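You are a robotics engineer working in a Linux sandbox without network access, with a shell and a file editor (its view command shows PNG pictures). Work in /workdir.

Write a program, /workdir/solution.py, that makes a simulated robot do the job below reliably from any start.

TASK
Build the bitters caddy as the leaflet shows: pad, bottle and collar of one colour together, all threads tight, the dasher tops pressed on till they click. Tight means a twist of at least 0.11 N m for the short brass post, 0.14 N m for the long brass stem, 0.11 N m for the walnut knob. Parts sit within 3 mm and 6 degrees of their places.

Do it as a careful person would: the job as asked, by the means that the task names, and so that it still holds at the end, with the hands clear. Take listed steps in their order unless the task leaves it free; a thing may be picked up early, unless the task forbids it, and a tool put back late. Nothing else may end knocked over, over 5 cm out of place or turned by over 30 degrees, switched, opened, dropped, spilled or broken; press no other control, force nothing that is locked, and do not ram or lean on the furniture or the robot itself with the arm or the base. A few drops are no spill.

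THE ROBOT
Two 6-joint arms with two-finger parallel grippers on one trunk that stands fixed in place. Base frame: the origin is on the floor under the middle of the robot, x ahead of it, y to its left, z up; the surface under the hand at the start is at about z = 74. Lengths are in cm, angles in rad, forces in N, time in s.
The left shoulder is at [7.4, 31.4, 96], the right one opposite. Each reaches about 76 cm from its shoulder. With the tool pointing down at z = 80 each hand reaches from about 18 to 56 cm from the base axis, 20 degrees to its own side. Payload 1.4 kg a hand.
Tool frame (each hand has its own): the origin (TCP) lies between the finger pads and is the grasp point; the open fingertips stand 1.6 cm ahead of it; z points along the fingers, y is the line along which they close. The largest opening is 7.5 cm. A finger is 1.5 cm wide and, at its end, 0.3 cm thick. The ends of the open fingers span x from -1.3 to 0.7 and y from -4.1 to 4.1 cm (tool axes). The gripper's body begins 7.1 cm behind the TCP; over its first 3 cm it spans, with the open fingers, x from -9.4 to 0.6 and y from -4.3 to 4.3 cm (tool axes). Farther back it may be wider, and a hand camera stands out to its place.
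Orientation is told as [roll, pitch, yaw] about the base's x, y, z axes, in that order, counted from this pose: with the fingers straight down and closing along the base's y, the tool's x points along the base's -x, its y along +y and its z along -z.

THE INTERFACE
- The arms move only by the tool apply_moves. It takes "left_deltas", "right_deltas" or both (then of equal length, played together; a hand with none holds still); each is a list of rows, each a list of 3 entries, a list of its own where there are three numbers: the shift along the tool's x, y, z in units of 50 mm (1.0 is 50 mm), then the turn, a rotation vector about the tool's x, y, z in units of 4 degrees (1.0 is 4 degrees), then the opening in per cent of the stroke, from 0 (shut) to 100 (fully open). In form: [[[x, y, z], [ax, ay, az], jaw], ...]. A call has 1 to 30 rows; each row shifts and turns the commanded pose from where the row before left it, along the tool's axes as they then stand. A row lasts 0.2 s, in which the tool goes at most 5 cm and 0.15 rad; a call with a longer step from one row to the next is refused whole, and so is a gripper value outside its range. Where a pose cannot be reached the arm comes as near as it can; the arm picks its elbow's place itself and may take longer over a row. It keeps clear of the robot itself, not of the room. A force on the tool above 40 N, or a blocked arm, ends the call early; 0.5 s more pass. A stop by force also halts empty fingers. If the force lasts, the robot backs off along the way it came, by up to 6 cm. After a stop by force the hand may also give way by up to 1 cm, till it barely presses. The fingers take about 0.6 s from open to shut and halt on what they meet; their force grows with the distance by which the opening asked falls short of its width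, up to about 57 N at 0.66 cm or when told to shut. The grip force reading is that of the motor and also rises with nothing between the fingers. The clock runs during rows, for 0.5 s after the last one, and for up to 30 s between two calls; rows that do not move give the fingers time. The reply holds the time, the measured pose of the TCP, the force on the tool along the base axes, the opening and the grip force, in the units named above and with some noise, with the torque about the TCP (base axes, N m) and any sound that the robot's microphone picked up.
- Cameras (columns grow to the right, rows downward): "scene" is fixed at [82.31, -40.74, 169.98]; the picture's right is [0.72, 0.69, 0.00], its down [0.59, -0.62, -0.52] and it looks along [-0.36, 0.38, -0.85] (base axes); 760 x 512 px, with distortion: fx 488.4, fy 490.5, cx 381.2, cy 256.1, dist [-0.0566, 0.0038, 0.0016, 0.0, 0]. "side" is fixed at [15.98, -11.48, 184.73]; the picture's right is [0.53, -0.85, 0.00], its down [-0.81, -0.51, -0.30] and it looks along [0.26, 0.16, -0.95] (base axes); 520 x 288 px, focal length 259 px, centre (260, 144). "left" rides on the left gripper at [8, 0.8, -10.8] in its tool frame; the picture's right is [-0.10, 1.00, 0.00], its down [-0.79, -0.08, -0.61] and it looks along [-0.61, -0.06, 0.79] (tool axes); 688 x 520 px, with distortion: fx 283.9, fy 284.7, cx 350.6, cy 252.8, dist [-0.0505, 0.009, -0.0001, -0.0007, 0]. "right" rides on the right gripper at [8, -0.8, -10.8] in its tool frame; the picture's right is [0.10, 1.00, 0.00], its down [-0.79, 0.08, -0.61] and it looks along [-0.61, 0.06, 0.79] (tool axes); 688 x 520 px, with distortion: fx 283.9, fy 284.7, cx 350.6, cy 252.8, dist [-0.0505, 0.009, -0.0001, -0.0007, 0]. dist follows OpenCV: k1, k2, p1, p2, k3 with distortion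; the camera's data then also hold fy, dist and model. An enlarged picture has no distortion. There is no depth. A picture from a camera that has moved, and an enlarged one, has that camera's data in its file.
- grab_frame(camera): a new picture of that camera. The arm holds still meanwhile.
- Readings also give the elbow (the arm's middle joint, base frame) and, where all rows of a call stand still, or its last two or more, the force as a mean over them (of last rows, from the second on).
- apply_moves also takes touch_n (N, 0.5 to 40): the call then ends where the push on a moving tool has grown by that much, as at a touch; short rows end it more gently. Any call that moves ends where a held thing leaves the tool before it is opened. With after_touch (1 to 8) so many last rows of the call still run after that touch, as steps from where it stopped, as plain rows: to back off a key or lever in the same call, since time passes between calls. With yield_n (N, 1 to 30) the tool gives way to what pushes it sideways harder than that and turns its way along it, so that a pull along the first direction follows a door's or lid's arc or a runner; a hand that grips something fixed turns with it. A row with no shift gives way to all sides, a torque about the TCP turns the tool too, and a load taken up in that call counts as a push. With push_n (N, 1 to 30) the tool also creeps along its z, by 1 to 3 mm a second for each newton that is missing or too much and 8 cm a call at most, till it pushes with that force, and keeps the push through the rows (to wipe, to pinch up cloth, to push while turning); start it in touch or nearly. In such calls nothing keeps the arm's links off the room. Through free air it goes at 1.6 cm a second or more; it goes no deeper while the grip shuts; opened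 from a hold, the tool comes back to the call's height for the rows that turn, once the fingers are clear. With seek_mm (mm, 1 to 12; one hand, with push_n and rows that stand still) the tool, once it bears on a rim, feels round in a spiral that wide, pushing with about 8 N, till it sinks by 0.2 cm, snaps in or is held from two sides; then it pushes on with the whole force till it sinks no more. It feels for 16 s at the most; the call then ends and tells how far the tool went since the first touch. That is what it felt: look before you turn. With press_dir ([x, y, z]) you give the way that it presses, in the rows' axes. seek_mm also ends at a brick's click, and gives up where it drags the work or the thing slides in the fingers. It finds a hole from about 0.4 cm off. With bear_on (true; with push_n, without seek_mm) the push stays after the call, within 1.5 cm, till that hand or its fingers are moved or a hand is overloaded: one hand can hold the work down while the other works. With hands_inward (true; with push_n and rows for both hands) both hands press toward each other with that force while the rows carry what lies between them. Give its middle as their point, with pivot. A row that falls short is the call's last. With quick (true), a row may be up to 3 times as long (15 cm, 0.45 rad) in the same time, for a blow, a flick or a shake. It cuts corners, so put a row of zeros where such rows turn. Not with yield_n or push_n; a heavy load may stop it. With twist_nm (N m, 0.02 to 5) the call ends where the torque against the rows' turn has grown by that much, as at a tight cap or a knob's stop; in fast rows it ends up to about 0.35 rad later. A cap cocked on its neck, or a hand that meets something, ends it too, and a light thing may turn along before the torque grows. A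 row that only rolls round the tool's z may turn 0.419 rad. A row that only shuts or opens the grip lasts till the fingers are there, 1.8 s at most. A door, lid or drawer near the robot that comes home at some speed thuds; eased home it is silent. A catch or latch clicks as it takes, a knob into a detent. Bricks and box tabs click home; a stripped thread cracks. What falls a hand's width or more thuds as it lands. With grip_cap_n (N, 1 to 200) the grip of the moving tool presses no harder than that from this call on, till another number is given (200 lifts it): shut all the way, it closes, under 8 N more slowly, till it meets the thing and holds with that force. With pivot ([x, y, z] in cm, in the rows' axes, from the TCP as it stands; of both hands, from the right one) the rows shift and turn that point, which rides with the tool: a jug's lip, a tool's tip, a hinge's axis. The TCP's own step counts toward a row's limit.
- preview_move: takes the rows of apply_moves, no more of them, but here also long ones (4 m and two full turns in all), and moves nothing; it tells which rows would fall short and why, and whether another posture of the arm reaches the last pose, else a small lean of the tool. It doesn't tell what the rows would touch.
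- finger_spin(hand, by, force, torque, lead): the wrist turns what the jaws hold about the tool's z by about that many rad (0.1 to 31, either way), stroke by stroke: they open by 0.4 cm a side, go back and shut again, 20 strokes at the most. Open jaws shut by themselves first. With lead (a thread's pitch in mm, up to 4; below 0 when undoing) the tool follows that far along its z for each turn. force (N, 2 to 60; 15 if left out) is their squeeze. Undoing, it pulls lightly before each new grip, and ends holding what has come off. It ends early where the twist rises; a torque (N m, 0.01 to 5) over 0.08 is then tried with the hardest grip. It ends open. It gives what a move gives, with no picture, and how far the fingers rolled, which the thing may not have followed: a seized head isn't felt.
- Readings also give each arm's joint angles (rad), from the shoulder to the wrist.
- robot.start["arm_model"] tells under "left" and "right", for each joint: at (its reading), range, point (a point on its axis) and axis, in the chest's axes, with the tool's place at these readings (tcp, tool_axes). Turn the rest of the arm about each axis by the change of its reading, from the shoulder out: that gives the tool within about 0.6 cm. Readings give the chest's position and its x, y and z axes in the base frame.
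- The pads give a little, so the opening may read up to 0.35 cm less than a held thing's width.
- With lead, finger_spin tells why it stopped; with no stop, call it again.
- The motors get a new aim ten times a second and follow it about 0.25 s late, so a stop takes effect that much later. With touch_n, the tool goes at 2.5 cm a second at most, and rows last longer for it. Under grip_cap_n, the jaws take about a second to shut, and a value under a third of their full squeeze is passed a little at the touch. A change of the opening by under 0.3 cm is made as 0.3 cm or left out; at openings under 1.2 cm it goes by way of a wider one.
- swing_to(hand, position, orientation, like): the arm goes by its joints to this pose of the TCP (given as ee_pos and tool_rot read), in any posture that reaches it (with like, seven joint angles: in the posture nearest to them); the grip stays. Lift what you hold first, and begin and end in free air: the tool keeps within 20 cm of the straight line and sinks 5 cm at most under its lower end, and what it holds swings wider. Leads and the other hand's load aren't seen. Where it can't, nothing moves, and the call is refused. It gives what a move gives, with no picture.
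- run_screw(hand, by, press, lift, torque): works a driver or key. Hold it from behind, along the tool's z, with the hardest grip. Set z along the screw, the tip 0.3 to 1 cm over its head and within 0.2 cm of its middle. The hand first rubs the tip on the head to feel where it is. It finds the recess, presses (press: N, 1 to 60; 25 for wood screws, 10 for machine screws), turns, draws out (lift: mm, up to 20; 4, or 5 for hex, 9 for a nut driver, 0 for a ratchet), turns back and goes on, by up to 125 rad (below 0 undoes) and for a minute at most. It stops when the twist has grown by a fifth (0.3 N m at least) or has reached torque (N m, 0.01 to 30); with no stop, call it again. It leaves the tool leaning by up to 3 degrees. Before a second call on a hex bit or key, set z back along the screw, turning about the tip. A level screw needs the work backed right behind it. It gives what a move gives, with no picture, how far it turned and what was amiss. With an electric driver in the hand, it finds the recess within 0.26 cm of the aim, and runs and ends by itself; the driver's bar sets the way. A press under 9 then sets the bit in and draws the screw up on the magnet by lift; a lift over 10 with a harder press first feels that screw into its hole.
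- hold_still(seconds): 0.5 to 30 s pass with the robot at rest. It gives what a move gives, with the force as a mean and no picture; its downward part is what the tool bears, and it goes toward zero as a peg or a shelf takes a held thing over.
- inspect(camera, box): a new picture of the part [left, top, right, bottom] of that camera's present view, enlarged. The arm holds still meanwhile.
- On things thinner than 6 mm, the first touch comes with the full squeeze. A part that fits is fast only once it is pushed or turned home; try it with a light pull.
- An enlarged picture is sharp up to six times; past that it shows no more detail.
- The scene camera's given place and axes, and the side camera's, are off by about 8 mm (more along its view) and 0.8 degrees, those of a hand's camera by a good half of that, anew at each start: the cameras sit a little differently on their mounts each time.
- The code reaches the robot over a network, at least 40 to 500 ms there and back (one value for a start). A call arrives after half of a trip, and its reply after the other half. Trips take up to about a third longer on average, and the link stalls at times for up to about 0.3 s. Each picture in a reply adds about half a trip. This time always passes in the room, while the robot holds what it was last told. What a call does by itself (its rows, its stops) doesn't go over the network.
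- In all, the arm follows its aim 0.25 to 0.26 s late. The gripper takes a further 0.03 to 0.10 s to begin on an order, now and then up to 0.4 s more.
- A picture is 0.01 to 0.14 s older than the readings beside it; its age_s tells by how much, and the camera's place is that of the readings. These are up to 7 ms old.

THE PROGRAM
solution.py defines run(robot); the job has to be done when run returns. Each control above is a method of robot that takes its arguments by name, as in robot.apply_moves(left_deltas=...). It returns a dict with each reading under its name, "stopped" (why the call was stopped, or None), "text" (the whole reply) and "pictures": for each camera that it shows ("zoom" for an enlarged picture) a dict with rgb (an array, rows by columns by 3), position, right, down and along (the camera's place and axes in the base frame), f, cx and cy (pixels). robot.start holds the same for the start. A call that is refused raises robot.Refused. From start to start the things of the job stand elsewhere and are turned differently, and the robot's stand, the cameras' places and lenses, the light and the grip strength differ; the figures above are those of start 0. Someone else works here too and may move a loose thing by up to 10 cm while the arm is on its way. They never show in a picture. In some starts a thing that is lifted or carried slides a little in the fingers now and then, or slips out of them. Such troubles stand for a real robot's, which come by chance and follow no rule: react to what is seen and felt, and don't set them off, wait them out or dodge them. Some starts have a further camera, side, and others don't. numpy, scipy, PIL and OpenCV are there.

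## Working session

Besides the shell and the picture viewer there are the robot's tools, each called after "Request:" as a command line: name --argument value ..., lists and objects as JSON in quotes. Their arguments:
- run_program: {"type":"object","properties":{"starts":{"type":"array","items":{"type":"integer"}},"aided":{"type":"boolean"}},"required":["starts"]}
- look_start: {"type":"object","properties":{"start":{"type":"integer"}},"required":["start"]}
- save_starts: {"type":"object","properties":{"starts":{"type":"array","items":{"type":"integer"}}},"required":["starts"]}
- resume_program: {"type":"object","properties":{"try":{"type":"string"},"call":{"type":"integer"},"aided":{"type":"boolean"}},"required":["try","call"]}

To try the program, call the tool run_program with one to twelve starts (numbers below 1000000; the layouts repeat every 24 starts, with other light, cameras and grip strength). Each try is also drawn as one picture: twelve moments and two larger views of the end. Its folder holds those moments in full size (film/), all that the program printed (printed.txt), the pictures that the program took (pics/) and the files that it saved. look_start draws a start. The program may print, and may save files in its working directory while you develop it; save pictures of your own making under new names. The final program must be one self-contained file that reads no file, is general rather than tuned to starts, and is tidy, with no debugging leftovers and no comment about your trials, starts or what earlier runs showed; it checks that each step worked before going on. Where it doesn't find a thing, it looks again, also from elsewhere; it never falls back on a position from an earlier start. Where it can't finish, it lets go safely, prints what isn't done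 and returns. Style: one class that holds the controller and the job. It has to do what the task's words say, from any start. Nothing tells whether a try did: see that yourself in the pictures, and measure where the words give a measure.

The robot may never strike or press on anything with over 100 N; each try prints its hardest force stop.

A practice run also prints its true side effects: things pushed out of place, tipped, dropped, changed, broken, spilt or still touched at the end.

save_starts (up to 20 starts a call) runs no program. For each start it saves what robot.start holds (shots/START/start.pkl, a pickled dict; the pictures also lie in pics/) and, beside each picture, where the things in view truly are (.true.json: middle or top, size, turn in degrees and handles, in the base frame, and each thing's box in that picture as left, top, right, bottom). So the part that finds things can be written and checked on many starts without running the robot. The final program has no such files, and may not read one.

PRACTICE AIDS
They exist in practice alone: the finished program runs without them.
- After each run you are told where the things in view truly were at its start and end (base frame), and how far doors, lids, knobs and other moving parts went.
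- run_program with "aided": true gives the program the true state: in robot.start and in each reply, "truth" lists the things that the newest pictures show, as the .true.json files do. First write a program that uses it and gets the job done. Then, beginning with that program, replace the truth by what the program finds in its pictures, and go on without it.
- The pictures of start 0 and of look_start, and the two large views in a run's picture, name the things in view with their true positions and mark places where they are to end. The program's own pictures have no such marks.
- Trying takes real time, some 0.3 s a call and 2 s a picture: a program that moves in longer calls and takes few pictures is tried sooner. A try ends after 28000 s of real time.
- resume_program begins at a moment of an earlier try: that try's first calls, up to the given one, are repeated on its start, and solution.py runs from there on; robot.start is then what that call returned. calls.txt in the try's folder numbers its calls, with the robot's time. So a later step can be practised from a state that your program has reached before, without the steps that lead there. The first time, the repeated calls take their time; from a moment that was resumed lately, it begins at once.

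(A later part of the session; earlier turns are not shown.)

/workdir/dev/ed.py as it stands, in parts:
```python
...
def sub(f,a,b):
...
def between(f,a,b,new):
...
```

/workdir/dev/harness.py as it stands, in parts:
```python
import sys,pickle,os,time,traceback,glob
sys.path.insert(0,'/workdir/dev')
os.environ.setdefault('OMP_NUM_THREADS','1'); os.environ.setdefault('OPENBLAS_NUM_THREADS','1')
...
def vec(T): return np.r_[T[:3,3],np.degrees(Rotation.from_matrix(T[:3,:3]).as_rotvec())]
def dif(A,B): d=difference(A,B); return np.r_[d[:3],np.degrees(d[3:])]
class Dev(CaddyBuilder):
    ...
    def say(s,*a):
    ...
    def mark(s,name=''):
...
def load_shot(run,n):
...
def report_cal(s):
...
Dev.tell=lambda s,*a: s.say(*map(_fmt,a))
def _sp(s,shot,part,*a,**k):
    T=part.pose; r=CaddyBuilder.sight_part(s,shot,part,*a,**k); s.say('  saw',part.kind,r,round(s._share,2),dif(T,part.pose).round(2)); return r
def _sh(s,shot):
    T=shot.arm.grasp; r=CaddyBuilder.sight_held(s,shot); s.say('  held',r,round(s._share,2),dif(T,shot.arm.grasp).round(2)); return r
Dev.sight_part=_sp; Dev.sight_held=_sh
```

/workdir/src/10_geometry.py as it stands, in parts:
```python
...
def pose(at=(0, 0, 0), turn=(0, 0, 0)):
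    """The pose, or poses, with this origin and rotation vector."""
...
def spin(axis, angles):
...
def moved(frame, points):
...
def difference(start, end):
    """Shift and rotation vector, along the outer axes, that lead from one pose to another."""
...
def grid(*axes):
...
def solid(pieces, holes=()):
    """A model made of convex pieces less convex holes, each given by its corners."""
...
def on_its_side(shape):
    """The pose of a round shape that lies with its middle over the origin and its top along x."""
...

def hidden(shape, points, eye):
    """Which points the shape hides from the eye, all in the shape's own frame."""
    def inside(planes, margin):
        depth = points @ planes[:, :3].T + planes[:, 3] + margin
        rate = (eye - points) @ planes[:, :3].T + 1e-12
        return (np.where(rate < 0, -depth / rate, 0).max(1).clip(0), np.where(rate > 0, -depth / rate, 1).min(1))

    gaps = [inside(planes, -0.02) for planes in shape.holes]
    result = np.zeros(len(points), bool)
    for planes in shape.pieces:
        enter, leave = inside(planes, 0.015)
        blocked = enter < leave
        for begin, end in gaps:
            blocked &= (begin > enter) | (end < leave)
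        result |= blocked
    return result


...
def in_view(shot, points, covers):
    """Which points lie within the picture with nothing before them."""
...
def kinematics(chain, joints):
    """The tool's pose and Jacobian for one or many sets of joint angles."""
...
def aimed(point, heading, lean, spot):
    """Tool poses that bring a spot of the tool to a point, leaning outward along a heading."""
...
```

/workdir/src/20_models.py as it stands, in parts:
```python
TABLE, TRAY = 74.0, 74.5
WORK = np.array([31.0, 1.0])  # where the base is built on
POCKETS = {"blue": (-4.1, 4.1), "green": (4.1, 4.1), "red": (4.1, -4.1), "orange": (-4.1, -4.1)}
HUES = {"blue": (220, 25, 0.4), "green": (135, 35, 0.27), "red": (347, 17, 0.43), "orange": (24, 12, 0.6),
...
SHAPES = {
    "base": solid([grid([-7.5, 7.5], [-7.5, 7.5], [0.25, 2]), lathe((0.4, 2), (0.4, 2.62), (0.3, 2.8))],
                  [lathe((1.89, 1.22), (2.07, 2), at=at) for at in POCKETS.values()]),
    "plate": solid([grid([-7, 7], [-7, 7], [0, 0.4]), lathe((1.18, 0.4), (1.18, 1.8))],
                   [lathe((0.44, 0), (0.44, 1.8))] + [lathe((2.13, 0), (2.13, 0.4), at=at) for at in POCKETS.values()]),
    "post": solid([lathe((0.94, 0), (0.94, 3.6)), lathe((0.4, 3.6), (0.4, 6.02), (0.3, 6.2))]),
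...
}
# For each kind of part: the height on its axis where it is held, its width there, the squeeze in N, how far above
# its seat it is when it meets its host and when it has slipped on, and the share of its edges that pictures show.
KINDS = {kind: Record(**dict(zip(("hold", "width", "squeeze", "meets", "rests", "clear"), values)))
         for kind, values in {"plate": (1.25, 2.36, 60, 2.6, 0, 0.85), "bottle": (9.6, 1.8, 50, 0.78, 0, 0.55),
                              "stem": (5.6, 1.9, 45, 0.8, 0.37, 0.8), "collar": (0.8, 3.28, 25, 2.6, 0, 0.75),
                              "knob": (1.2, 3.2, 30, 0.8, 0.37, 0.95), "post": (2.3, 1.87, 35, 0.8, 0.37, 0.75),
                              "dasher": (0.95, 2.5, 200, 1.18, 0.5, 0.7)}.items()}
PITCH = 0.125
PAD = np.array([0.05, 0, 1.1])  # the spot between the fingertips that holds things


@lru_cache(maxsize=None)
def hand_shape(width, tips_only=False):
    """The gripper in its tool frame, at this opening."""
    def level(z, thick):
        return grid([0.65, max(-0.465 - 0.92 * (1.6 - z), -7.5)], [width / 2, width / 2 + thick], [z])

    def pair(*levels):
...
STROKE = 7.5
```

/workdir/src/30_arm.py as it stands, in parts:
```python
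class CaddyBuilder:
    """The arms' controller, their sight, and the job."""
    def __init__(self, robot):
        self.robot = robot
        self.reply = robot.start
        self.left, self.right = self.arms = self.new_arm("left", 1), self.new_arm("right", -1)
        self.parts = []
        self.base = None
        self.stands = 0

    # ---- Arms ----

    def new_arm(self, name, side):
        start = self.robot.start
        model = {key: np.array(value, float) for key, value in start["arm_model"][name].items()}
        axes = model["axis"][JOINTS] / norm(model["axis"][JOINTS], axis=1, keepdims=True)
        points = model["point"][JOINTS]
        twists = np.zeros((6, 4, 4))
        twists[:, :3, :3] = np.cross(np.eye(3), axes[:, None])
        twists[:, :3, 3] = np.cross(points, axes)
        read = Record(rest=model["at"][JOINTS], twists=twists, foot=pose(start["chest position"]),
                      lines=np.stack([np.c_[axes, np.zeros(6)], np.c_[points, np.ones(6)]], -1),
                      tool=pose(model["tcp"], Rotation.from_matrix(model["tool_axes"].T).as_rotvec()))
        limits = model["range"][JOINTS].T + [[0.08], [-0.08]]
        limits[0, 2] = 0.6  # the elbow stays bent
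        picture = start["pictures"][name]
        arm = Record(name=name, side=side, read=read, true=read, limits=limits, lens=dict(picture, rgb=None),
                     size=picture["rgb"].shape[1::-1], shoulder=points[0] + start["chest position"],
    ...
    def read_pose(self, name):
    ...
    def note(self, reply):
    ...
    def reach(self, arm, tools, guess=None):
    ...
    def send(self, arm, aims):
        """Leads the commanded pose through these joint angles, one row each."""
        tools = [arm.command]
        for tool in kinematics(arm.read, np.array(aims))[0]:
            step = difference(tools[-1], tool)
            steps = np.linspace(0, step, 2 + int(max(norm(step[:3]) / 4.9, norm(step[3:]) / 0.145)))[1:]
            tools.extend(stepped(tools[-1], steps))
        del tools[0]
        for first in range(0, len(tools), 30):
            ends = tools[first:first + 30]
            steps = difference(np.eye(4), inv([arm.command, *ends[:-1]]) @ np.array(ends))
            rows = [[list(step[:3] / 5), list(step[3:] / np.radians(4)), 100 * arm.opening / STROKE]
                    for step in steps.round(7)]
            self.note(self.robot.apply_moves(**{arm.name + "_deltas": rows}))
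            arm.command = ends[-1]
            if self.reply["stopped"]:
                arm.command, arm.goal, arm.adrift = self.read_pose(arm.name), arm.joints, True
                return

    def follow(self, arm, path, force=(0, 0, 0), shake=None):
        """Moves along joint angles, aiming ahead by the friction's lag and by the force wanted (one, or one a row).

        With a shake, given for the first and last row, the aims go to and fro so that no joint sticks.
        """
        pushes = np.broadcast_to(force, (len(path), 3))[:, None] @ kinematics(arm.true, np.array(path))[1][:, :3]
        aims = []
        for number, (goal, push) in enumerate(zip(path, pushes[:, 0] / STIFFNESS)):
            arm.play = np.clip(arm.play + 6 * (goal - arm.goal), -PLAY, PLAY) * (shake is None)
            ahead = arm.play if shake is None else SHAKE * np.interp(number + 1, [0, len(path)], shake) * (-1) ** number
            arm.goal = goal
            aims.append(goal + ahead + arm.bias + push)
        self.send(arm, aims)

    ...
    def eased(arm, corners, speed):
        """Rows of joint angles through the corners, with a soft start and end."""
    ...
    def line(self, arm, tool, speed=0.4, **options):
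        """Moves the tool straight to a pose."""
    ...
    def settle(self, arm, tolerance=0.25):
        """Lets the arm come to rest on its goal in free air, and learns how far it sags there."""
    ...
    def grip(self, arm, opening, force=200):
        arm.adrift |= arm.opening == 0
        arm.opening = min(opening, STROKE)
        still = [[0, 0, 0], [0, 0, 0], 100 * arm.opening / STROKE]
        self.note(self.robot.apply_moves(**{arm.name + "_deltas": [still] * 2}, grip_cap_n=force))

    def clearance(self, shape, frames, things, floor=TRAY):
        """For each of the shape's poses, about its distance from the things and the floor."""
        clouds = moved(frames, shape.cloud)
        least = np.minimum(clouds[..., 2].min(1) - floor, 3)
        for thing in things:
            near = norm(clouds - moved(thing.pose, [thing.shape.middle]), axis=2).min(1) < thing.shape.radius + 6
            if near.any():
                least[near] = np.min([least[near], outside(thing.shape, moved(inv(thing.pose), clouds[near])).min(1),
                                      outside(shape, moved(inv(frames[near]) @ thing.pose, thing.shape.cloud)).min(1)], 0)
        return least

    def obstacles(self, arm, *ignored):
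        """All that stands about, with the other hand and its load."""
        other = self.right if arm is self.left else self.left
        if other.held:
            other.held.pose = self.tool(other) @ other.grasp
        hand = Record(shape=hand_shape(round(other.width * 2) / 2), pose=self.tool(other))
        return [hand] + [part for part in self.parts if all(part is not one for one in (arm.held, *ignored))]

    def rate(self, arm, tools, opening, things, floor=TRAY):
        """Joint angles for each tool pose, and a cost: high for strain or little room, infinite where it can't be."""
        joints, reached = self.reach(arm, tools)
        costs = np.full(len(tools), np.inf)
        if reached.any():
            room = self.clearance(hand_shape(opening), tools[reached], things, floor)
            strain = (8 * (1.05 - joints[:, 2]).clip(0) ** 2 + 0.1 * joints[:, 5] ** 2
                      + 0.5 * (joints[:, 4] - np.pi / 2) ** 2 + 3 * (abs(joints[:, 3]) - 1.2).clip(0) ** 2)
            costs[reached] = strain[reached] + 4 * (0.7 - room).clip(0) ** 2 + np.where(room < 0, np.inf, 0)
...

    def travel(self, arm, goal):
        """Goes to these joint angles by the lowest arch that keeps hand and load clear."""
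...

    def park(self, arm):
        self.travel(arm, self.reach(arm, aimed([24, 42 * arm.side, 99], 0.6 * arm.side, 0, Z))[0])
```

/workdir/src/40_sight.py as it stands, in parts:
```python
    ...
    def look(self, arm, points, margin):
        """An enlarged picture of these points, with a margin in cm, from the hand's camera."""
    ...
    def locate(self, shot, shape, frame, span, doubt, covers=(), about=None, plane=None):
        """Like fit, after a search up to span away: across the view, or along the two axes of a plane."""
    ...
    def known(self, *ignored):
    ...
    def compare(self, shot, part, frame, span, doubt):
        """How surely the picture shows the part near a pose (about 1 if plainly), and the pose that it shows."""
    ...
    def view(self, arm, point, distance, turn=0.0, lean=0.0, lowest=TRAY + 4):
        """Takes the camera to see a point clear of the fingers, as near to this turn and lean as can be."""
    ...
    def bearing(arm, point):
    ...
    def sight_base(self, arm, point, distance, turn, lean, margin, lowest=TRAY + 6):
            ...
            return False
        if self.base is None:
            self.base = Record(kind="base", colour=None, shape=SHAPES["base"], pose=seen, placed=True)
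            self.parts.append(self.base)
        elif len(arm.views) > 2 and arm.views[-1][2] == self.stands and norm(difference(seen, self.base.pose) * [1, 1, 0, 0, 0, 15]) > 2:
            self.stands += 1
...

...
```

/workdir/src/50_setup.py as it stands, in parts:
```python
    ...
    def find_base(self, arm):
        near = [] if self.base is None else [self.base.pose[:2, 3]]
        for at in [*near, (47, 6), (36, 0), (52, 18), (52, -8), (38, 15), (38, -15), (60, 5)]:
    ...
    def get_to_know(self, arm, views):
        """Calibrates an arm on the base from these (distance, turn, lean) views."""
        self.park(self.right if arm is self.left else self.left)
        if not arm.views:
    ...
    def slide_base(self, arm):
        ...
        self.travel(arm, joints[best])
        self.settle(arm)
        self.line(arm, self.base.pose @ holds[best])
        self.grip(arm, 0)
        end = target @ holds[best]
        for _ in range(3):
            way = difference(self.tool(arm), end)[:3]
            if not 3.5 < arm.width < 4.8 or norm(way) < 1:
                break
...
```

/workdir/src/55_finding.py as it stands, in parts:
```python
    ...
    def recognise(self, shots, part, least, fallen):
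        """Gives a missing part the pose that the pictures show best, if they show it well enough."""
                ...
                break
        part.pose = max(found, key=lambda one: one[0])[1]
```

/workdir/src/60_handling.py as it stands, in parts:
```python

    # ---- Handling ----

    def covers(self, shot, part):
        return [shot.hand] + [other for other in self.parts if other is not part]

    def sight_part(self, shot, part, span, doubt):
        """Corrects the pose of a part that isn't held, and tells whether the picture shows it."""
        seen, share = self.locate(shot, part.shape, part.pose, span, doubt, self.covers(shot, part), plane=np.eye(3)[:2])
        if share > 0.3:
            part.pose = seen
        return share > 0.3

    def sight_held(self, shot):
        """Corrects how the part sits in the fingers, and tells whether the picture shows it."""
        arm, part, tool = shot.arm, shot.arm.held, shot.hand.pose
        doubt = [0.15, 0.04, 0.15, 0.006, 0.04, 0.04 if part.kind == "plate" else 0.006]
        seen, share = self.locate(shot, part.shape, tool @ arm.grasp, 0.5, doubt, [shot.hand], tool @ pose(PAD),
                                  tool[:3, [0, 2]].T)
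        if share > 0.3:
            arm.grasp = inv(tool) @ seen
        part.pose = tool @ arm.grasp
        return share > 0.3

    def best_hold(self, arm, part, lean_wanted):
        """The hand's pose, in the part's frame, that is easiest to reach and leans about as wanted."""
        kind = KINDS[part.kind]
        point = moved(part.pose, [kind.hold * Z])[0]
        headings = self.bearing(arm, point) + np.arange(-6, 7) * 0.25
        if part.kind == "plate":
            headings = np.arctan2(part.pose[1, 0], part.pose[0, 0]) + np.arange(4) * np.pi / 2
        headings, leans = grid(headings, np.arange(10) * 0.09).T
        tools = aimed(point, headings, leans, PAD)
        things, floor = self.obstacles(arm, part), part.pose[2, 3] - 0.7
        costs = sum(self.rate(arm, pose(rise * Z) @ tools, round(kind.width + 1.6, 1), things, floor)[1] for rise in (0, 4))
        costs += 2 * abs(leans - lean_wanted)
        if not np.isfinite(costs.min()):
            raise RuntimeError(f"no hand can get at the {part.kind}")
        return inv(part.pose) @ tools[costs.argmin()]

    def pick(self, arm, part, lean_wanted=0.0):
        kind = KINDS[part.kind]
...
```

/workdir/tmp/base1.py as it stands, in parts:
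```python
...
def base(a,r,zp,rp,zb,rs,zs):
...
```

```bash
cd /workdir; cat > tmp/e.py <<'E'
import sys; sys.path.insert(0,'/workdir/dev')
from ed import *
between('20_models.py','# For each kind of part','PAD =','''# For each kind of part: the height on its axis where it is held, its width there, the squeeze in N, how far above
# its seat it is when it meets its host and when it has slipped on, and the share of its edges that pictures show.
KINDS = {kind: Record(**dict(zip(("hold", "width", "squeeze", "meets", "rests", "clear"), values)))
         for kind, values in {"base": (0, 0, 0, 0, 0, 0.85),
                              "plate": (1.25, 2.36, 60, 2.6, 0, 0.85),
                              "bottle": (9.6, 1.8, 50, 0.78, 0, 0.55),
                              "stem": (5.6, 1.9, 45, 0.8, 0.37, 0.8),
                              "collar": (0.8, 3.28, 25, 2.6, 0, 0.75),
                              "knob": (1.2, 3.2, 30, 0.8, 0.37, 0.95),
                              "post": (2.5, 1.87, 35, 0.8, 0.37, 0.75),
                              "dasher": (0.95, 2.5, 200, 1.18, 0.5, 0.7)}.items()}
# For each thread: the twist in N m that counts as tight, and a squeeze at which the fingers slip soon after it.
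THREADS = {"post": (0.11, 200), "stem": (0.14, 200), "knob": (0.11, 30)}
PITCH = 0.125
SHELF = Record(shape=solid([grid([-15, 16], [-45, 45], [82, 87.5])]), pose=np.eye(4))     # the arms stand on it
RIMS = Record(shape=solid([grid([37, 70], [-70, 70], [TABLE, TABLE + 1.5])]), pose=np.eye(4))  # where trays may be
''')
between('30_arm.py','        self.parts = []','    # ---- Arms','''        self.parts = []
        self.stands = 0  # how often the base has been moved
        self.base = self.new_part("base", None, None, (0, 0, 0))
        self.base.on = True
        self.new_part("post", "brass", self.base, (0, 0, 2))
        bottles = [self.new_part("bottle", colour, self.base, (*at, 1.22)) for colour, at in POCKETS.items()]
        plate = self.new_part("plate", None, self.base, (0, 0, 5.6))
        stem = self.new_part("stem", "brass", plate, (0, 0, 1.8))
        for bottle in bottles:
            self.new_part("collar", bottle.colour, bottle, (0, 0, 8.2))
        for bottle in bottles:
            self.new_part("dasher", None, bottle, (0, 0, 9.6))
        self.new_part("knob", None, stem, (0, 0, 7))

    def new_part(self, kind, colour, host, seat):
        """Adds a part, in the leaflet's order. Its pose is None while it isn't known where it is."""
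        self.parts.append(Record(kind=kind, colour=colour, name=f"{colour or ''} {kind}".strip(), shape=SHAPES[kind],
                                 host=host, seat=pose(seat), pose=None, last_seen=WORK, on=False, done=False))
        return self.parts[-1]

''')
between('30_arm.py','''            self.note(self.robot.apply_moves(**{arm.name + "_deltas": rows}))''','    def follow','''            arm.command = ends[-1]
            self.play(arm, rows)

    def play(self, arm, rows, **options):
        self.note(self.robot.apply_moves(**{arm.name + "_deltas": rows}, **options))
        self.heard += self.reply["text"].partition("heard:")[2].partition("\\n")[0]
        if self.reply["stopped"]:
            arm.command, arm.goal, arm.adrift = self.read_pose(arm.name), arm.joints, True
            raise RuntimeError(self.reply["stopped"])

''')
sub('30_arm.py','''        self.reply = robot.start
''','''        self.reply, self.heard = robot.start, ""
''')
between('30_arm.py','''        still = [[0, 0, 0]''','    def clearance','''        self.play(arm, [[[0, 0, 0], [0, 0, 0], 100 * arm.opening / STROKE]] * 2, grip_cap_n=force)

''')
between('30_arm.py','''    def obstacles''','    def rate','''    def other(self, arm):
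        return self.right if arm is self.left else self.left

    def obstacles(self, arm, *ignored):
        """All that stands about, with the other hand and its load."""
        other = self.other(arm)
        if other.held:
            other.held.pose = self.tool(other) @ other.grasp
        hand = Record(shape=hand_shape(round(other.width * 2) / 2), pose=self.tool(other))
        return [hand, SHELF, *self.known(arm.held, *ignored)]

''')
between('30_arm.py','''    def park''',None,'''    def park(self, arm):
        joints = self.reach(arm, aimed([24, 42 * arm.side, 99], 0.6 * arm.side, 0, Z))[0]
        if abs(joints - arm.goal).max() > 0.15:
            self.travel(arm, joints)

''')
between('40_sight.py','''        if self.base is None:''','''        elif len(arm.views)''','''        if self.base.pose is None:
            self.base.pose = seen
''')
sub('50_setup.py','[] if self.base is None','[] if self.base.pose is None')
sub('50_setup.py','self.park(self.right if arm is self.left else self.left)','self.park(self.other(arm))')
sub('50_setup.py','''        self.settle(arm)
        self.line(arm, self.base.pose @ holds[best])''','''        self.settle(arm)
        shot = self.look(arm, moved(self.base.pose, self.base.shape.cloud), 1)
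        sure, seen = self.compare(shot, self.base, self.base.pose, 1.5, [1, 1, 0.3, 0.01, 0.01, 0.05])
        if sure < 0.6:
            return
        self.base.pose = seen
        self.line(arm, self.base.pose @ holds[best])''')
between('55_finding.py','''        part.pose = max(found''',None,'''        part.pose = max(found, key=lambda one: one[0])[1]

    def overview(self, at, turn):
        """A list with a wide picture of the table round a place, or an empty one if no hand can take it."""
        arm = self.left if at[1] > WORK[1] else self.right
        self.park(self.other(arm))
        point = np.r_[at, TRAY + 1]
        if not self.view(arm, point, 36, turn, 0, TRAY + 14):
            return []
        return [self.look(arm, point + grid([-9, 9], [-9, 9], [0]), 4)]

    def survey(self):
        """Looks the table over, and knows the parts by the pictures, the most telling kinds first."""
        shots = [shot for at in LOOKOUTS for shot in self.overview(at, 0)]
        for part in sorted(self.parts, key=lambda part: list(KINDS).index(part.kind)):
            if part.pose is None:
                self.recognise(shots, part, 0.7, part.colour == "brass")

    def find(self, part):
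        """Looks for a part from ever more sides, beginning where it was last seen."""
        places = sorted([*LOOKOUTS, (50, 3), (28, -12), (28, 14)], key=lambda at: norm(at - part.last_seen))
        around = part.last_seen + [(0, 0), (0, 9), (0, -9), (8, 0), (-8, 0)]
        for turn, least in ((0, 0.85), (0.7, 0.7), (-0.7, 0.6)):
            shots = []
            for at in [*around.clip([27, -55], [60, 60]), *places]:
                if part.pose is None:
                    shots += self.overview(at, turn)
                    self.recognise(shots[-1:], part, least, True)
        if part.pose is None:
            raise RuntimeError(f"the {part.name} isn't to be found")

    @staticmethod
    def lose(part):
        part.last_seen, part.pose, part.on, part.done = part.pose[:2, 3], None, False, False
''')
sub('20_models.py','POCKETS =','''LOOKOUTS = [(30, -22), (44, -22), (58, -22), (58, -42), (44, -42), (30, -40),
            (30, 28), (44, 28), (57, 28), (57, 49), (44, 49), (30, 47)]
POCKETS =''')
sub('10_geometry.py','def hidden(shape','''def lies(frame):
    return frame[2, 2] < 0.6


def hidden(shape''')
open('/workdir/src/60_handling.py','w').write('''
    # ---- Handling ----

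    def sight(self, shot, part, span, doubt, least):
        """Corrects the pose of a part that isn't held, and tells whether the picture shows it."""
        sure, seen = self.compare(shot, part, part.pose, span, doubt)
        if sure > least:
            part.pose = seen
        return sure > least

    def sight_loose(self, shot, part, span):
        if not self.sight(shot, part, span, [1, 1, 0.3, 0.01, 0.01, 0.1], 0.6):
            self.lose(part)
            raise RuntimeError(f"the {part.name} isn't where it was")

    def sight_held(self, shot):
        """Corrects how the part sits in the fingers, in which it may have slid or swung."""
        arm, part, tool = shot.arm, shot.arm.held, shot.hand.pose
        doubt = [0.3, 0.04, 0.2, 0.006, 0.06, 0.06 if part.kind == "plate" else 0.006]
        best, grasp = 0, arm.grasp
        for swing, span in [(0, 0.6)] + [(swing, 1.5) for swing in (0, 0.15, -0.15, 0.3, -0.3, 0.5, -0.5)]:
            if best < 0.85:
                seen, share = self.locate(shot, part.shape, tool @ pose(PAD, swing * Y) @ pose(-PAD) @ arm.grasp, span,
                                          doubt, [shot.hand], tool @ pose(PAD), tool[:3, [0, 2]].T)
                if share / KINDS[part.kind].clear > max(best + 0.03, 0.4):
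                    best, grasp = share / KINDS[part.kind].clear, inv(tool) @ seen
        self._s = best
        arm.grasp, part.pose = grasp, tool @ grasp

    def best_hold(self, arm, part, opening, leans):
        """The hand's best pose in the part's frame, with one of these leans against the part's axis."""
        headings = np.arange(4) * np.pi / 2 if part.kind == "plate" else np.arange(24) * np.pi / 12
        offsets = [0, -0.8, -1.6] if lies(part.pose) and part.colour == "brass" else [0]
        headings, leans, offsets = grid(headings, leans, offsets).T
        points = np.outer(KINDS[part.kind].hold + offsets, Z) + 0.15 * part.pose[2, :3] * lies(part.pose)
        tools = part.pose @ aimed(points, headings, leans, PAD)
        kept = tools[:, 2, 2] < -0.55
        tools, things = tools[kept], self.obstacles(arm, part)
        floor = moved(part.pose, part.shape.cloud)[:, 2].min() - (0.5 if lies(part.pose) else 0.7)
        costs = sum(self.rate(arm, pose(rise * Z) @ tools, opening, things, floor)[1] for rise in (0, 4))
        costs += (2 * np.arccos(-tools[:, 2, 2].clip(-1)) + 2 * abs(tools[:, 2, 1]) - 0.5 * offsets[kept]
                  + 0.2 * norm(difference(self.tool(arm), tools)[:, 3:], axis=1))
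        if not np.isfinite(costs).any():
            raise RuntimeError(f"the hand can't get at the {part.name}")
        return inv(part.pose) @ tools[costs.argmin()]

    def take_hold(self, arm, part, leans):
        """Closes the fingers on a part, after a look at it and its neighbours from just above."""
        kind = KINDS[part.kind]
        opening = round(kind.width + (1.2 if lies(part.pose) else 1.6), 1)
        self.grip(arm, opening)
        for attempt in range(5):
            hold = self.best_hold(arm, part, opening, leans)
            cloud = moved(part.pose, part.shape.cloud)
            rise = max(4, cloud[:, 2].max() + 2.5 - moved(part.pose @ hold, [PAD])[0, 2])
            hover = pose(rise * Z) @ part.pose @ hold
            way = difference(self.tool(arm), hover)
            if attempt and norm(way[:3]) < 1.5 and norm(way[3:]) < 0.2:
                break
            self.travel(arm, self.reach(arm, hover)[0])
            self.settle(arm, 0.4)
            shot = self.look(arm, cloud, 4)
            self.sight_loose(shot, part, 3)
            for other in self.known(part):
                if not other.on and in_view(shot, moved(other.pose, other.shape.cloud), [shot.hand, part]).mean() > 0.5:
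                    self.sight(shot, other, 2.5, [1, 1, 0.3, 0.01, 0.01, 0.05], 0.75)
        self.line(arm, hover)
        self.settle(arm, 0.15)
        self.sight_loose(self.look(arm, moved(part.pose, part.shape.cloud), 0.8), part, 0.7)
        self.line(arm, pose((rise - 1.5) * Z) @ part.pose @ hold)
        self.line(arm, part.pose @ hold, 0.2)
        self.settle(arm, 0.15)
        self.grip(arm, 0, kind.squeeze)
        if abs(arm.width - kind.width + 0.1) > 0.3:
            raise RuntimeError(f"the fingers missed the {part.name}")
        arm.held, arm.grasp = part, inv(self.tool(arm)) @ part.pose
        arm.grasp = pose(-Y * moved(arm.grasp, [moved(hold, [PAD])[0] * Z])[0, 1]) @ arm.grasp

    def pick(self, arm, part, leans):
        self.take_hold(arm, part, leans)
        part.on = False
        self.line(arm, pose(4.5 * Z) @ kinematics(arm.true, arm.goal)[0], 0.2)

    def let_go(self, arm):
        part = arm.held
        arm.goal = arm.joints
        self.follow(arm, [arm.goal] * 8, -Z, shake=(2, 0))
        part.pose = self.tool(arm) @ arm.grasp
        self.grip(arm, arm.width + 1.2)
        arm.held = None
        top = max(moved(one.pose, one.shape.cloud)[:, 2].max() for one in self.known() if one is part or one.on and part.on)
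        self.line(arm, pose(np.clip(top + 1.5 - self.tool(arm)[2, 3], 4, 8) * Z) @ self.tool(arm), 0.25)

    def set_down(self, arm, on_side):
        """Puts the held part on the free strip along the table's front: standing, or lying handy for standing it up."""
        part, kind = arm.held, KINDS[arm.held.kind]
        self.sight_held(self.look(arm, moved(self.tool(arm) @ arm.grasp, part.shape.cloud), 1))
        if on_side:
            closing = arm.grasp[1, :3] * np.sign(arm.grasp[1, :2] @ arm.grasp[2, 1::-1] * 1)
            ahead = arm.grasp[2, :3]
            roll = np.arctan2(closing[1], closing[0]) - np.pi / 2
            roll += np.pi * (np.cos(roll) * ahead[0] + np.sin(roll) * ahead[1] < 0)
            arm.grasp = arm.grasp @ spin(Z, roll)
        places = grid([25, 28, 31], arm.side * np.arange(15, 34, 4.5), [TABLE], np.arange(24) * np.pi / 12)
        targets = pose(places[:, :3], np.outer(places[:, 3], Z)) @ (on_its_side(part.shape) if on_side else np.eye(4))
        things, opening = [RIMS, *self.obstacles(arm)], round(arm.width + 1.2, 1)
        costs = sum(self.rate(arm, pose(rise * Z) @ targets @ inv(arm.grasp), opening, things, TABLE - 0.7)[1] for rise in (0, 4))
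        costs += (3 - self.clearance(part.shape, targets, things, 0)) ** 2
        if on_side:
            holds = aimed(kind.hold * Z, np.array([0, np.pi]), np.array([1, -1]) * np.pi / 4, PAD)
            costs += 2 * np.min([self.rate(arm, targets @ hold, opening, things, TABLE - 0.7)[1] for hold in holds], 0)
        if not np.isfinite(costs).any():
            raise RuntimeError(f"there is no room to put the {part.name} down")
        target = targets[costs.argmin()] @ inv(arm.grasp)
        self.travel(arm, self.reach(arm, pose(3 * Z) @ target)[0])
        self.settle(arm)
        self.line(arm, target, 0.15)
        self.follow(arm, [arm.goal] * 12, -3 * Z, shake=(2, 1))
        self.let_go(arm)
        if on_side:
            part.pose = pose(moved(part.pose, [part.shape.middle])[0] - moved(targets[costs.argmin()], [part.shape.middle])[0]) @ targets[costs.argmin()]

    def fetch(self, part):
        """Lifts a part, standing it up first if it lies, and tells which hand has it."""
        self.find(part)
        arm = self.left if part.pose[1, 3] > WORK[1] else self.right
        self.park(self.other(arm))
        if lies(part.pose):
            if not part.handy:
                self.pick(arm, part, np.outer([1, -1], np.arange(4, 9) * np.pi / 12).ravel())
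                self.set_down(arm, True)
            part.handy = False
            self.pick(arm, part, [-np.pi / 4, np.pi / 4])
            self.set_down(arm, False)
        self.pick(arm, part, np.arange(10) * 0.09)
        return arm

    # ---- Fitting ----

    def easiest_turn(self, arm, target):
        """The turn about the target's axis at which the hand best brings its part there."""
        turns = spin(Z, np.arange(4) * np.pi / 2 if arm.held.kind == "plate" else np.arange(24) * np.pi / 12)
        things, opening = self.obstacles(arm), round(arm.width + 1.2, 1)
        costs = sum(self.rate(arm, pose(rise * Z) @ target @ turns @ inv(arm.grasp), opening, things, TABLE)[1]
                    for rise in (0, 3))
        if not np.isfinite(costs).any():
            raise RuntimeError(f"there is no room to fit the {arm.held.name}")
        return turns[costs.argmin()]

    def line_up(self, arm):
        """Holds the part just above its seat, by pictures of both. Gives the seat, turned as suits the hand."""
        part, kind = arm.held, KINDS[arm.held.kind]
        rise = max(kind.meets + 1.8, 8 * (part.kind == "plate"))
        for attempt in range(5):
            seat = part.seat @ self.easiest_turn(arm, part.host.pose @ part.seat)
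            hover = part.host.pose @ seat @ pose(rise * Z) @ inv(arm.grasp)
            way = difference(self.tool(arm), hover)
            if attempt and norm(way[:3]) < 0.8 and norm(way[3:]) < 0.3:
                return seat
            self.travel(arm, self.reach(arm, pose(1.5 * Z) @ hover)[0])
            self.line(arm, hover, 0.2)
            self.settle(arm, 0.15)
            shown = np.vstack([moved(self.tool(arm) @ arm.grasp, part.shape.cloud), moved(part.host.pose @ seat, [0 * Z])])
            shot = self.look(arm, shown, 3 if part.host is self.base else 1.3)
            self.sight_held(shot)
            if not self.sight(shot, part.host, 0.8, [0.3, 0.3, 0.12, 0.006, 0.006, 0.03], 0.5):
                raise RuntimeError(f"the {part.host.name} isn't where it was")
        raise RuntimeError(f"the {part.name} doesn't come to rest over its seat")

    def mate(self, arm):
        """Slips the held part onto its host, wiggling it where it bears on a rim."""
        part, kind = arm.held, KINDS[arm.held.kind]
        seat = self.line_up(arm)

        def above(height):
            return part.host.pose @ seat @ pose(height * Z) @ inv(arm.grasp)

        def height():
            return (inv(part.host.pose @ seat) @ self.tool(arm) @ arm.grasp)[2, 3]

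        if part.kind == "plate":
            self.line(arm, above(6.5), 0.1)
            self.settle(arm, 0.1)
        self.line(arm, above(kind.meets + 0.4), 0.1)
        self.settle(arm, 0.08)
        self.line(arm, above(kind.meets - 0.35), 0.05)
        angles = np.arange(14) * np.pi / 6
        for sideways in (0, 0.6, 1.1, 1.6, 2.2):
            self.follow(arm, [arm.goal] * 14, np.c_[sideways * np.cos(angles), sideways * np.sin(angles), [-2.5] * 14],
                        shake=(2, 1.5))
            self.tell("  wiggle", sideways, inv(part.host.pose @ seat) @ self.tool(arm) @ arm.grasp)
            if height() < kind.meets - 0.25:
                self.line(arm, above(kind.rests), 0.1, force=-1.5 * Z, shake=(1.5, 1.5))
                self.follow(arm, [arm.goal] * 10, -3 * Z, shake=(2, 0.5))
                break
        self.tell("  down", inv(part.host.pose @ seat) @ self.tool(arm) @ arm.grasp)
        if height() > kind.rests + 0.25:
            raise RuntimeError(f"the {part.name} doesn't go on")
        part.on = True

    def twist(self, arm, axis, angle):
        """Turns the tool clockwise about an upright axis, along the thread, and tells the torque at the end."""
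        start = kinematics(arm.true, arm.goal)[0]
        angles = np.linspace(0, -angle, 13)
        tools = pose(axis + np.outer(angles, Z) * PITCH / (2 * np.pi)) @ spin(Z, angles) @ pose(-axis) @ start
        self.follow(arm, self.eased(arm, self.reach(arm, tools)[0], 1), -1.5 * Z * (angle > 0))
        return self.reply[arm.name + "_moment"][2]

    def tighten(self, arm, part):
        """Turns a part home with an upright hand, stroke by stroke, till the fingers slip on it."""
        kind, (tight, squeeze) = KINDS[part.kind], THREADS[part.kind]

        def start():
            point = moved(part.pose, [kind.hold * Z])[0]
            return point, aimed(point, self.bearing(arm, point) + 1.6, 0, PAD)

        self.grip(arm, kind.width + 1.2)
        self.travel(arm, self.reach(arm, pose(4.5 * Z) @ start()[1])[0])
        self.settle(arm)
        if not self.sight(self.look(arm, moved(part.pose, part.shape.cloud), 1), part, 0.7, [0.2, 0.2, 0.1, 0.02, 0.02, 0.001], 0.5):
            self.lose(part)
            raise RuntimeError(f"the {part.name} isn't on its thread")
        point, tool = start()
        idle = None
        for stroke in range(14):
            self.line(arm, pose(-Z * min(kind.rests, 0.06 * stroke)) @ tool, 0.3)
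            self.settle(arm)
            if stroke:
                self.grip(arm, 0, squeeze)
            twists = np.array([self.twist(arm, point, 1.6) for _ in range(2)])
            self.tell("  stroke", stroke, twists, arm.width)
            if stroke:
                self.follow(arm, [arm.goal] * 2)
                self.grip(arm, kind.width + 1.2)
                if (twists - idle).min() > tight + 0.03:
                    self.line(arm, pose(5 * Z) @ self.tool(arm), 0.3)
                    return
            else:
                idle = twists
            self.twist(arm, point, -3.2)
        raise RuntimeError(f"the {part.name} doesn't get tight")

    def press(self, arm):
        """Presses the held dasher top down, ever harder, till it clicks."""
        self.heard, force = "", 3
        while "snap" not in self.heard and "click" not in self.heard and force < 36:
            self.follow(arm, [arm.goal] * 8, np.outer(np.linspace(force, force + 8, 6)[[0, 1, 2, 3, 4, 5, 5, 5]], -Z))
            force += 8
        self.tell("  press", force, self.heard, self.reply[arm.name + "_contact_force"])
        self.follow(arm, [arm.goal] * 6, np.outer(np.linspace(force, 0, 6), -Z))
        if "snap" not in self.heard and "click" not in self.heard:
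            raise RuntimeError("the dasher top doesn't click")
''')
open('/workdir/src/70_job.py','w').write('''
    # ---- The job ----

    def confirm(self, arm, part):
        """Checks in a picture that a part sits on its seat."""
        cloud = moved(part.pose, part.shape.cloud)
        shot = self.look(arm, np.vstack([cloud, part.host.pose[:3, 3] + part.seat[2, 3] * Z]), 2)
        self.sight(shot, part.host, 0.6, [0.3, 0.3, 0.12, 0.006, 0.006, 0.03], 0.5)
        seen = self.sight(shot, part, 0.8, [0.3, 0.3, 0.15, 0.03, 0.03, 0.03], 0.45)
        offset = inv(part.host.pose @ part.seat) @ part.pose
        self.tell("  confirm", seen, offset)
        if not seen or norm(offset[:2, 3]) > 0.5 or offset[2, 3] > 0.55 or offset[2, 2] < np.cos(0.12):
            self.lose(part)
            raise RuntimeError(f"the {part.name} doesn't sit right")

    def install(self, part):
        """Takes one part through its step of the leaflet, from whatever state it is in."""
        arm = next((arm for arm in self.arms if arm.held is part), None)
        if not part.on:
            arm = arm or self.fetch(part)
            self.mate(arm)
            if part.kind in THREADS:
                self.twist(arm, (self.tool(arm) @ arm.grasp)[:3, 3], 0.9)
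        elif arm is None:
            arm = min(self.arms, key=lambda arm: norm(self.tool(arm)[:2, 3] - WORK))
            if part.kind == "dasher":
                self.take_hold(arm, part, np.arange(10) * 0.09)
        if part.kind == "dasher":
            self.press(arm)
        if arm.held:
            self.let_go(arm)
        if part.kind in THREADS:
            self.tighten(arm, part)
        self.confirm(arm, part)
        part.done = True

    def regain(self):
        """After a setback: sees what the hands still hold, and takes them clear."""
        for arm in self.arms:
            part = arm.held
            if part and arm.width < KINDS[part.kind].width - 0.6:
                part.pose, arm.held = self.tool(arm) @ arm.grasp, None
                self.lose(part)
            elif part and part.on:
                self.let_go(arm)
                continue
            if not arm.held and arm.opening == 0:
                self.grip(arm, arm.width + 1.2)
            if self.tool(arm)[2, 3] < TABLE + 21:
                arm.goal = arm.joints
                self.line(arm, pose(5 * Z) @ self.tool(arm), 0.2)

    def persist(self, action, *arguments):
        for attempt in range(7):
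            try:
                if attempt:
                    self.regain()
                return action(*arguments)
            except (RuntimeError, self.robot.Refused) as setback:
                print("Setback:", setback)
                self.tell("SETBACK", str(setback))
        raise RuntimeError("too many setbacks")

    def build(self):
        self.persist(self.prepare)
        self.persist(self.survey)
        for part in self.parts[1:]:
            self.persist(self.install, part)
        for arm in self.arms:
            self.park(arm)
''')
sub('60_handling.py','''            closing = arm.grasp[1, :3] * np.sign(arm.grasp[1, :2] @ arm.grasp[2, 1::-1] * 1)
            ahead = arm.grasp[2, :3]
''','''            closing, ahead = arm.grasp[1:3, :3]
''')
sub('60_handling.py','''            if not part.handy:
                self.pick(arm, part, np.outer([1, -1], np.arange(4, 9) * np.pi / 12).ravel())
                self.set_down(arm, True)
            part.handy = False
''','''            self.pick(arm, part, np.outer([1, -1], np.arange(4, 9) * np.pi / 12).ravel())
            self.set_down(arm, True)
''')
build()
E
python3 tmp/e.py
python3 - <<'E'
s=open('/workdir/dev/harness.py').read()
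i=s.index('def _sp(')
s=s[:i]+'''def _sp(s,shot,part,*a,**k):
    T=part.pose; r=CaddyBuilder.sight(s,shot,part,*a,**k); s.say('    saw',part.name,r,round(s._sure,2),dif(T,part.pose).round(2)); return r
def _cmp(s,*a):
    r=CaddyBuilder.compare(s,*a); s._sure=r[0]; return r
def _sh(s,shot):
    T=shot.arm.grasp; r=CaddyBuilder.sight_held(s,shot); s.say('    held',round(s._s,2),dif(T,shot.arm.grasp).round(2),'grasp',vec(shot.arm.grasp).round(1)); return r
def _inst(s,part):
    s.say('install',part.name); CaddyBuilder.install(s,part); s.mark(part.name+' done')
def _rec(s,shots,part,*a):
    D=s.DRAW; s.DRAW=False; CaddyBuilder.recognise(s,shots,part,*a); s.DRAW=D; s.say('  recognise',part.name,None if part.pose is None else vec(part.pose).round(1))
def _surv(s): s.mark('prepared'); report_cal(s); CaddyBuilder.survey(s); s.mark('surveyed')
def _bh(s,arm,part,*a):
    h=CaddyBuilder.best_hold(s,arm,part,*a); T=part.pose@h; s.say('  hold',vec(T)[:3].round(1),'tilt',round(np.degrees(np.arccos(-T[2,2]))),'q',s.reach(arm,T)[0].round(2)); return h
def _regain(s): s.mark('before regain'); CaddyBuilder.regain(s)
Dev.sight=_sp; Dev.sight_held=_sh; Dev.compare=_cmp; Dev.install=_inst; Dev.recognise=_rec; Dev.survey=_surv; Dev.best_hold=_bh; Dev.regain=_regain
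'''
open('/workdir/dev/harness.py','w').write(s)
E
cat > solution.py <<'E'
import sys; sys.path.insert(0,'/workdir/dev')
from harness import *
def run(robot):
    d=Dev(robot)
    try: d.build()
    except Exception: d.say(traceback.format_exc()); print(traceback.format_exc()[-300:])
E
cat > tmp/t.py <<'E'
import sys; sys.path.insert(0,'/workdir/dev')
from harness import *
# offline check of the planning for lying posts
for st in (25,27,30,31,32,33,36,41,42,47):
    run=f'/workdir/runs/023_start{st}'; B=CaddyBuilder.__new__(CaddyBuilder); B.__dict__.update(pickle.load(open(sorted(glob.glob(run+'/state_*.pkl'))[-1],'rb'))); B.base.shape=SHAPES['base']
    tr=pickle.load(open(run+'/truths.pkl','rb')); shots=[load_shot(run,n) for n in list(tr)[:4]]
    for k,c in (('stem','brass'),('knob',None),('post','brass')):
        p=B.new_part(k,c,None,(0,0,0)); B.recognise(shots,p,.7,k=='post')
    t=time.time(); h=B.best_hold(B.right,p,3.1,np.outer([1, -1], np.arange(4, 9) * np.pi / 12).ravel()); T=p.pose@h
    print(st,round(time.time()-t,1),moved(h,[PAD])[0].round(1),'tilt',np.degrees(np.arccos(-T[2,2])).round(),'ytilt',np.degrees(np.arcsin(T[2,1])).round(),B.reach(B.right,T)[0].round(2),B.clearance(hand_shape(3.1),T[None],B.known(p),0),B.clearance(hand_shape(3.1),T[None],[],p.pose[2,3]-.94))
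E
python3 tmp/t.py
```

```text
25 0.3 [-0.1 -0.   2.5] tilt 0.0 ytilt -0.0 [-0.3   0.97  1.29  0.88  1.55  1.46] [1.184] [0.589]
27 0.3 [-0.1 -0.   2.5] tilt 0.0 ytilt -0.0 [-0.2   1.13  0.96  1.05  1.55 -1.16] [1.687] [0.593]
30 0.3 [-0.1 -0.   2.5] tilt 0.0 ytilt -0.0 [-0.11  1.12  0.97  1.05  1.55 -1.19] [2.611] [0.588]
31 0.1 [-0.1 -0.   2.5] tilt 15.0 ytilt 0.0 [-0.16  0.94  1.33  0.61  1.55 -0.18] [3.] [0.453]
32 0.2 [-0.1  0.   2.5] tilt 15.0 ytilt -0.0 [-0.2   0.92  1.36  0.58  1.73  0.49] [2.651] [0.439]
33 0.2 [-0.1 -0.   2.5] tilt 15.0 ytilt 0.0 [-0.28  0.91  1.36  0.6   1.72  0.46] [1.557] [0.438]
36 0.2 [-0.1  0.   2.5] tilt 15.0 ytilt 0.0 [-0.39  1.04  1.11  0.76  1.74  0.84] [2.45] [0.457]
41 0.2 [-0.1 -0.   2.5] tilt 15.0 ytilt 15.0 [-0.08  1.1   1.08  0.75  1.43  0.99] [1.403] [0.139]
42 0.3 [-0.1 -0.   2.5] tilt 0.0 ytilt 0.0 [-0.1   1.02  1.15  0.86  1.58 -1.1 ] [2.661] [0.585]
47 0.2 [-0.1 -0.   2.5] tilt 0.0 ytilt -0.0 [-0.2   1.08  1.06  0.97  1.58 -0.88] [1.523] [0.58]
```

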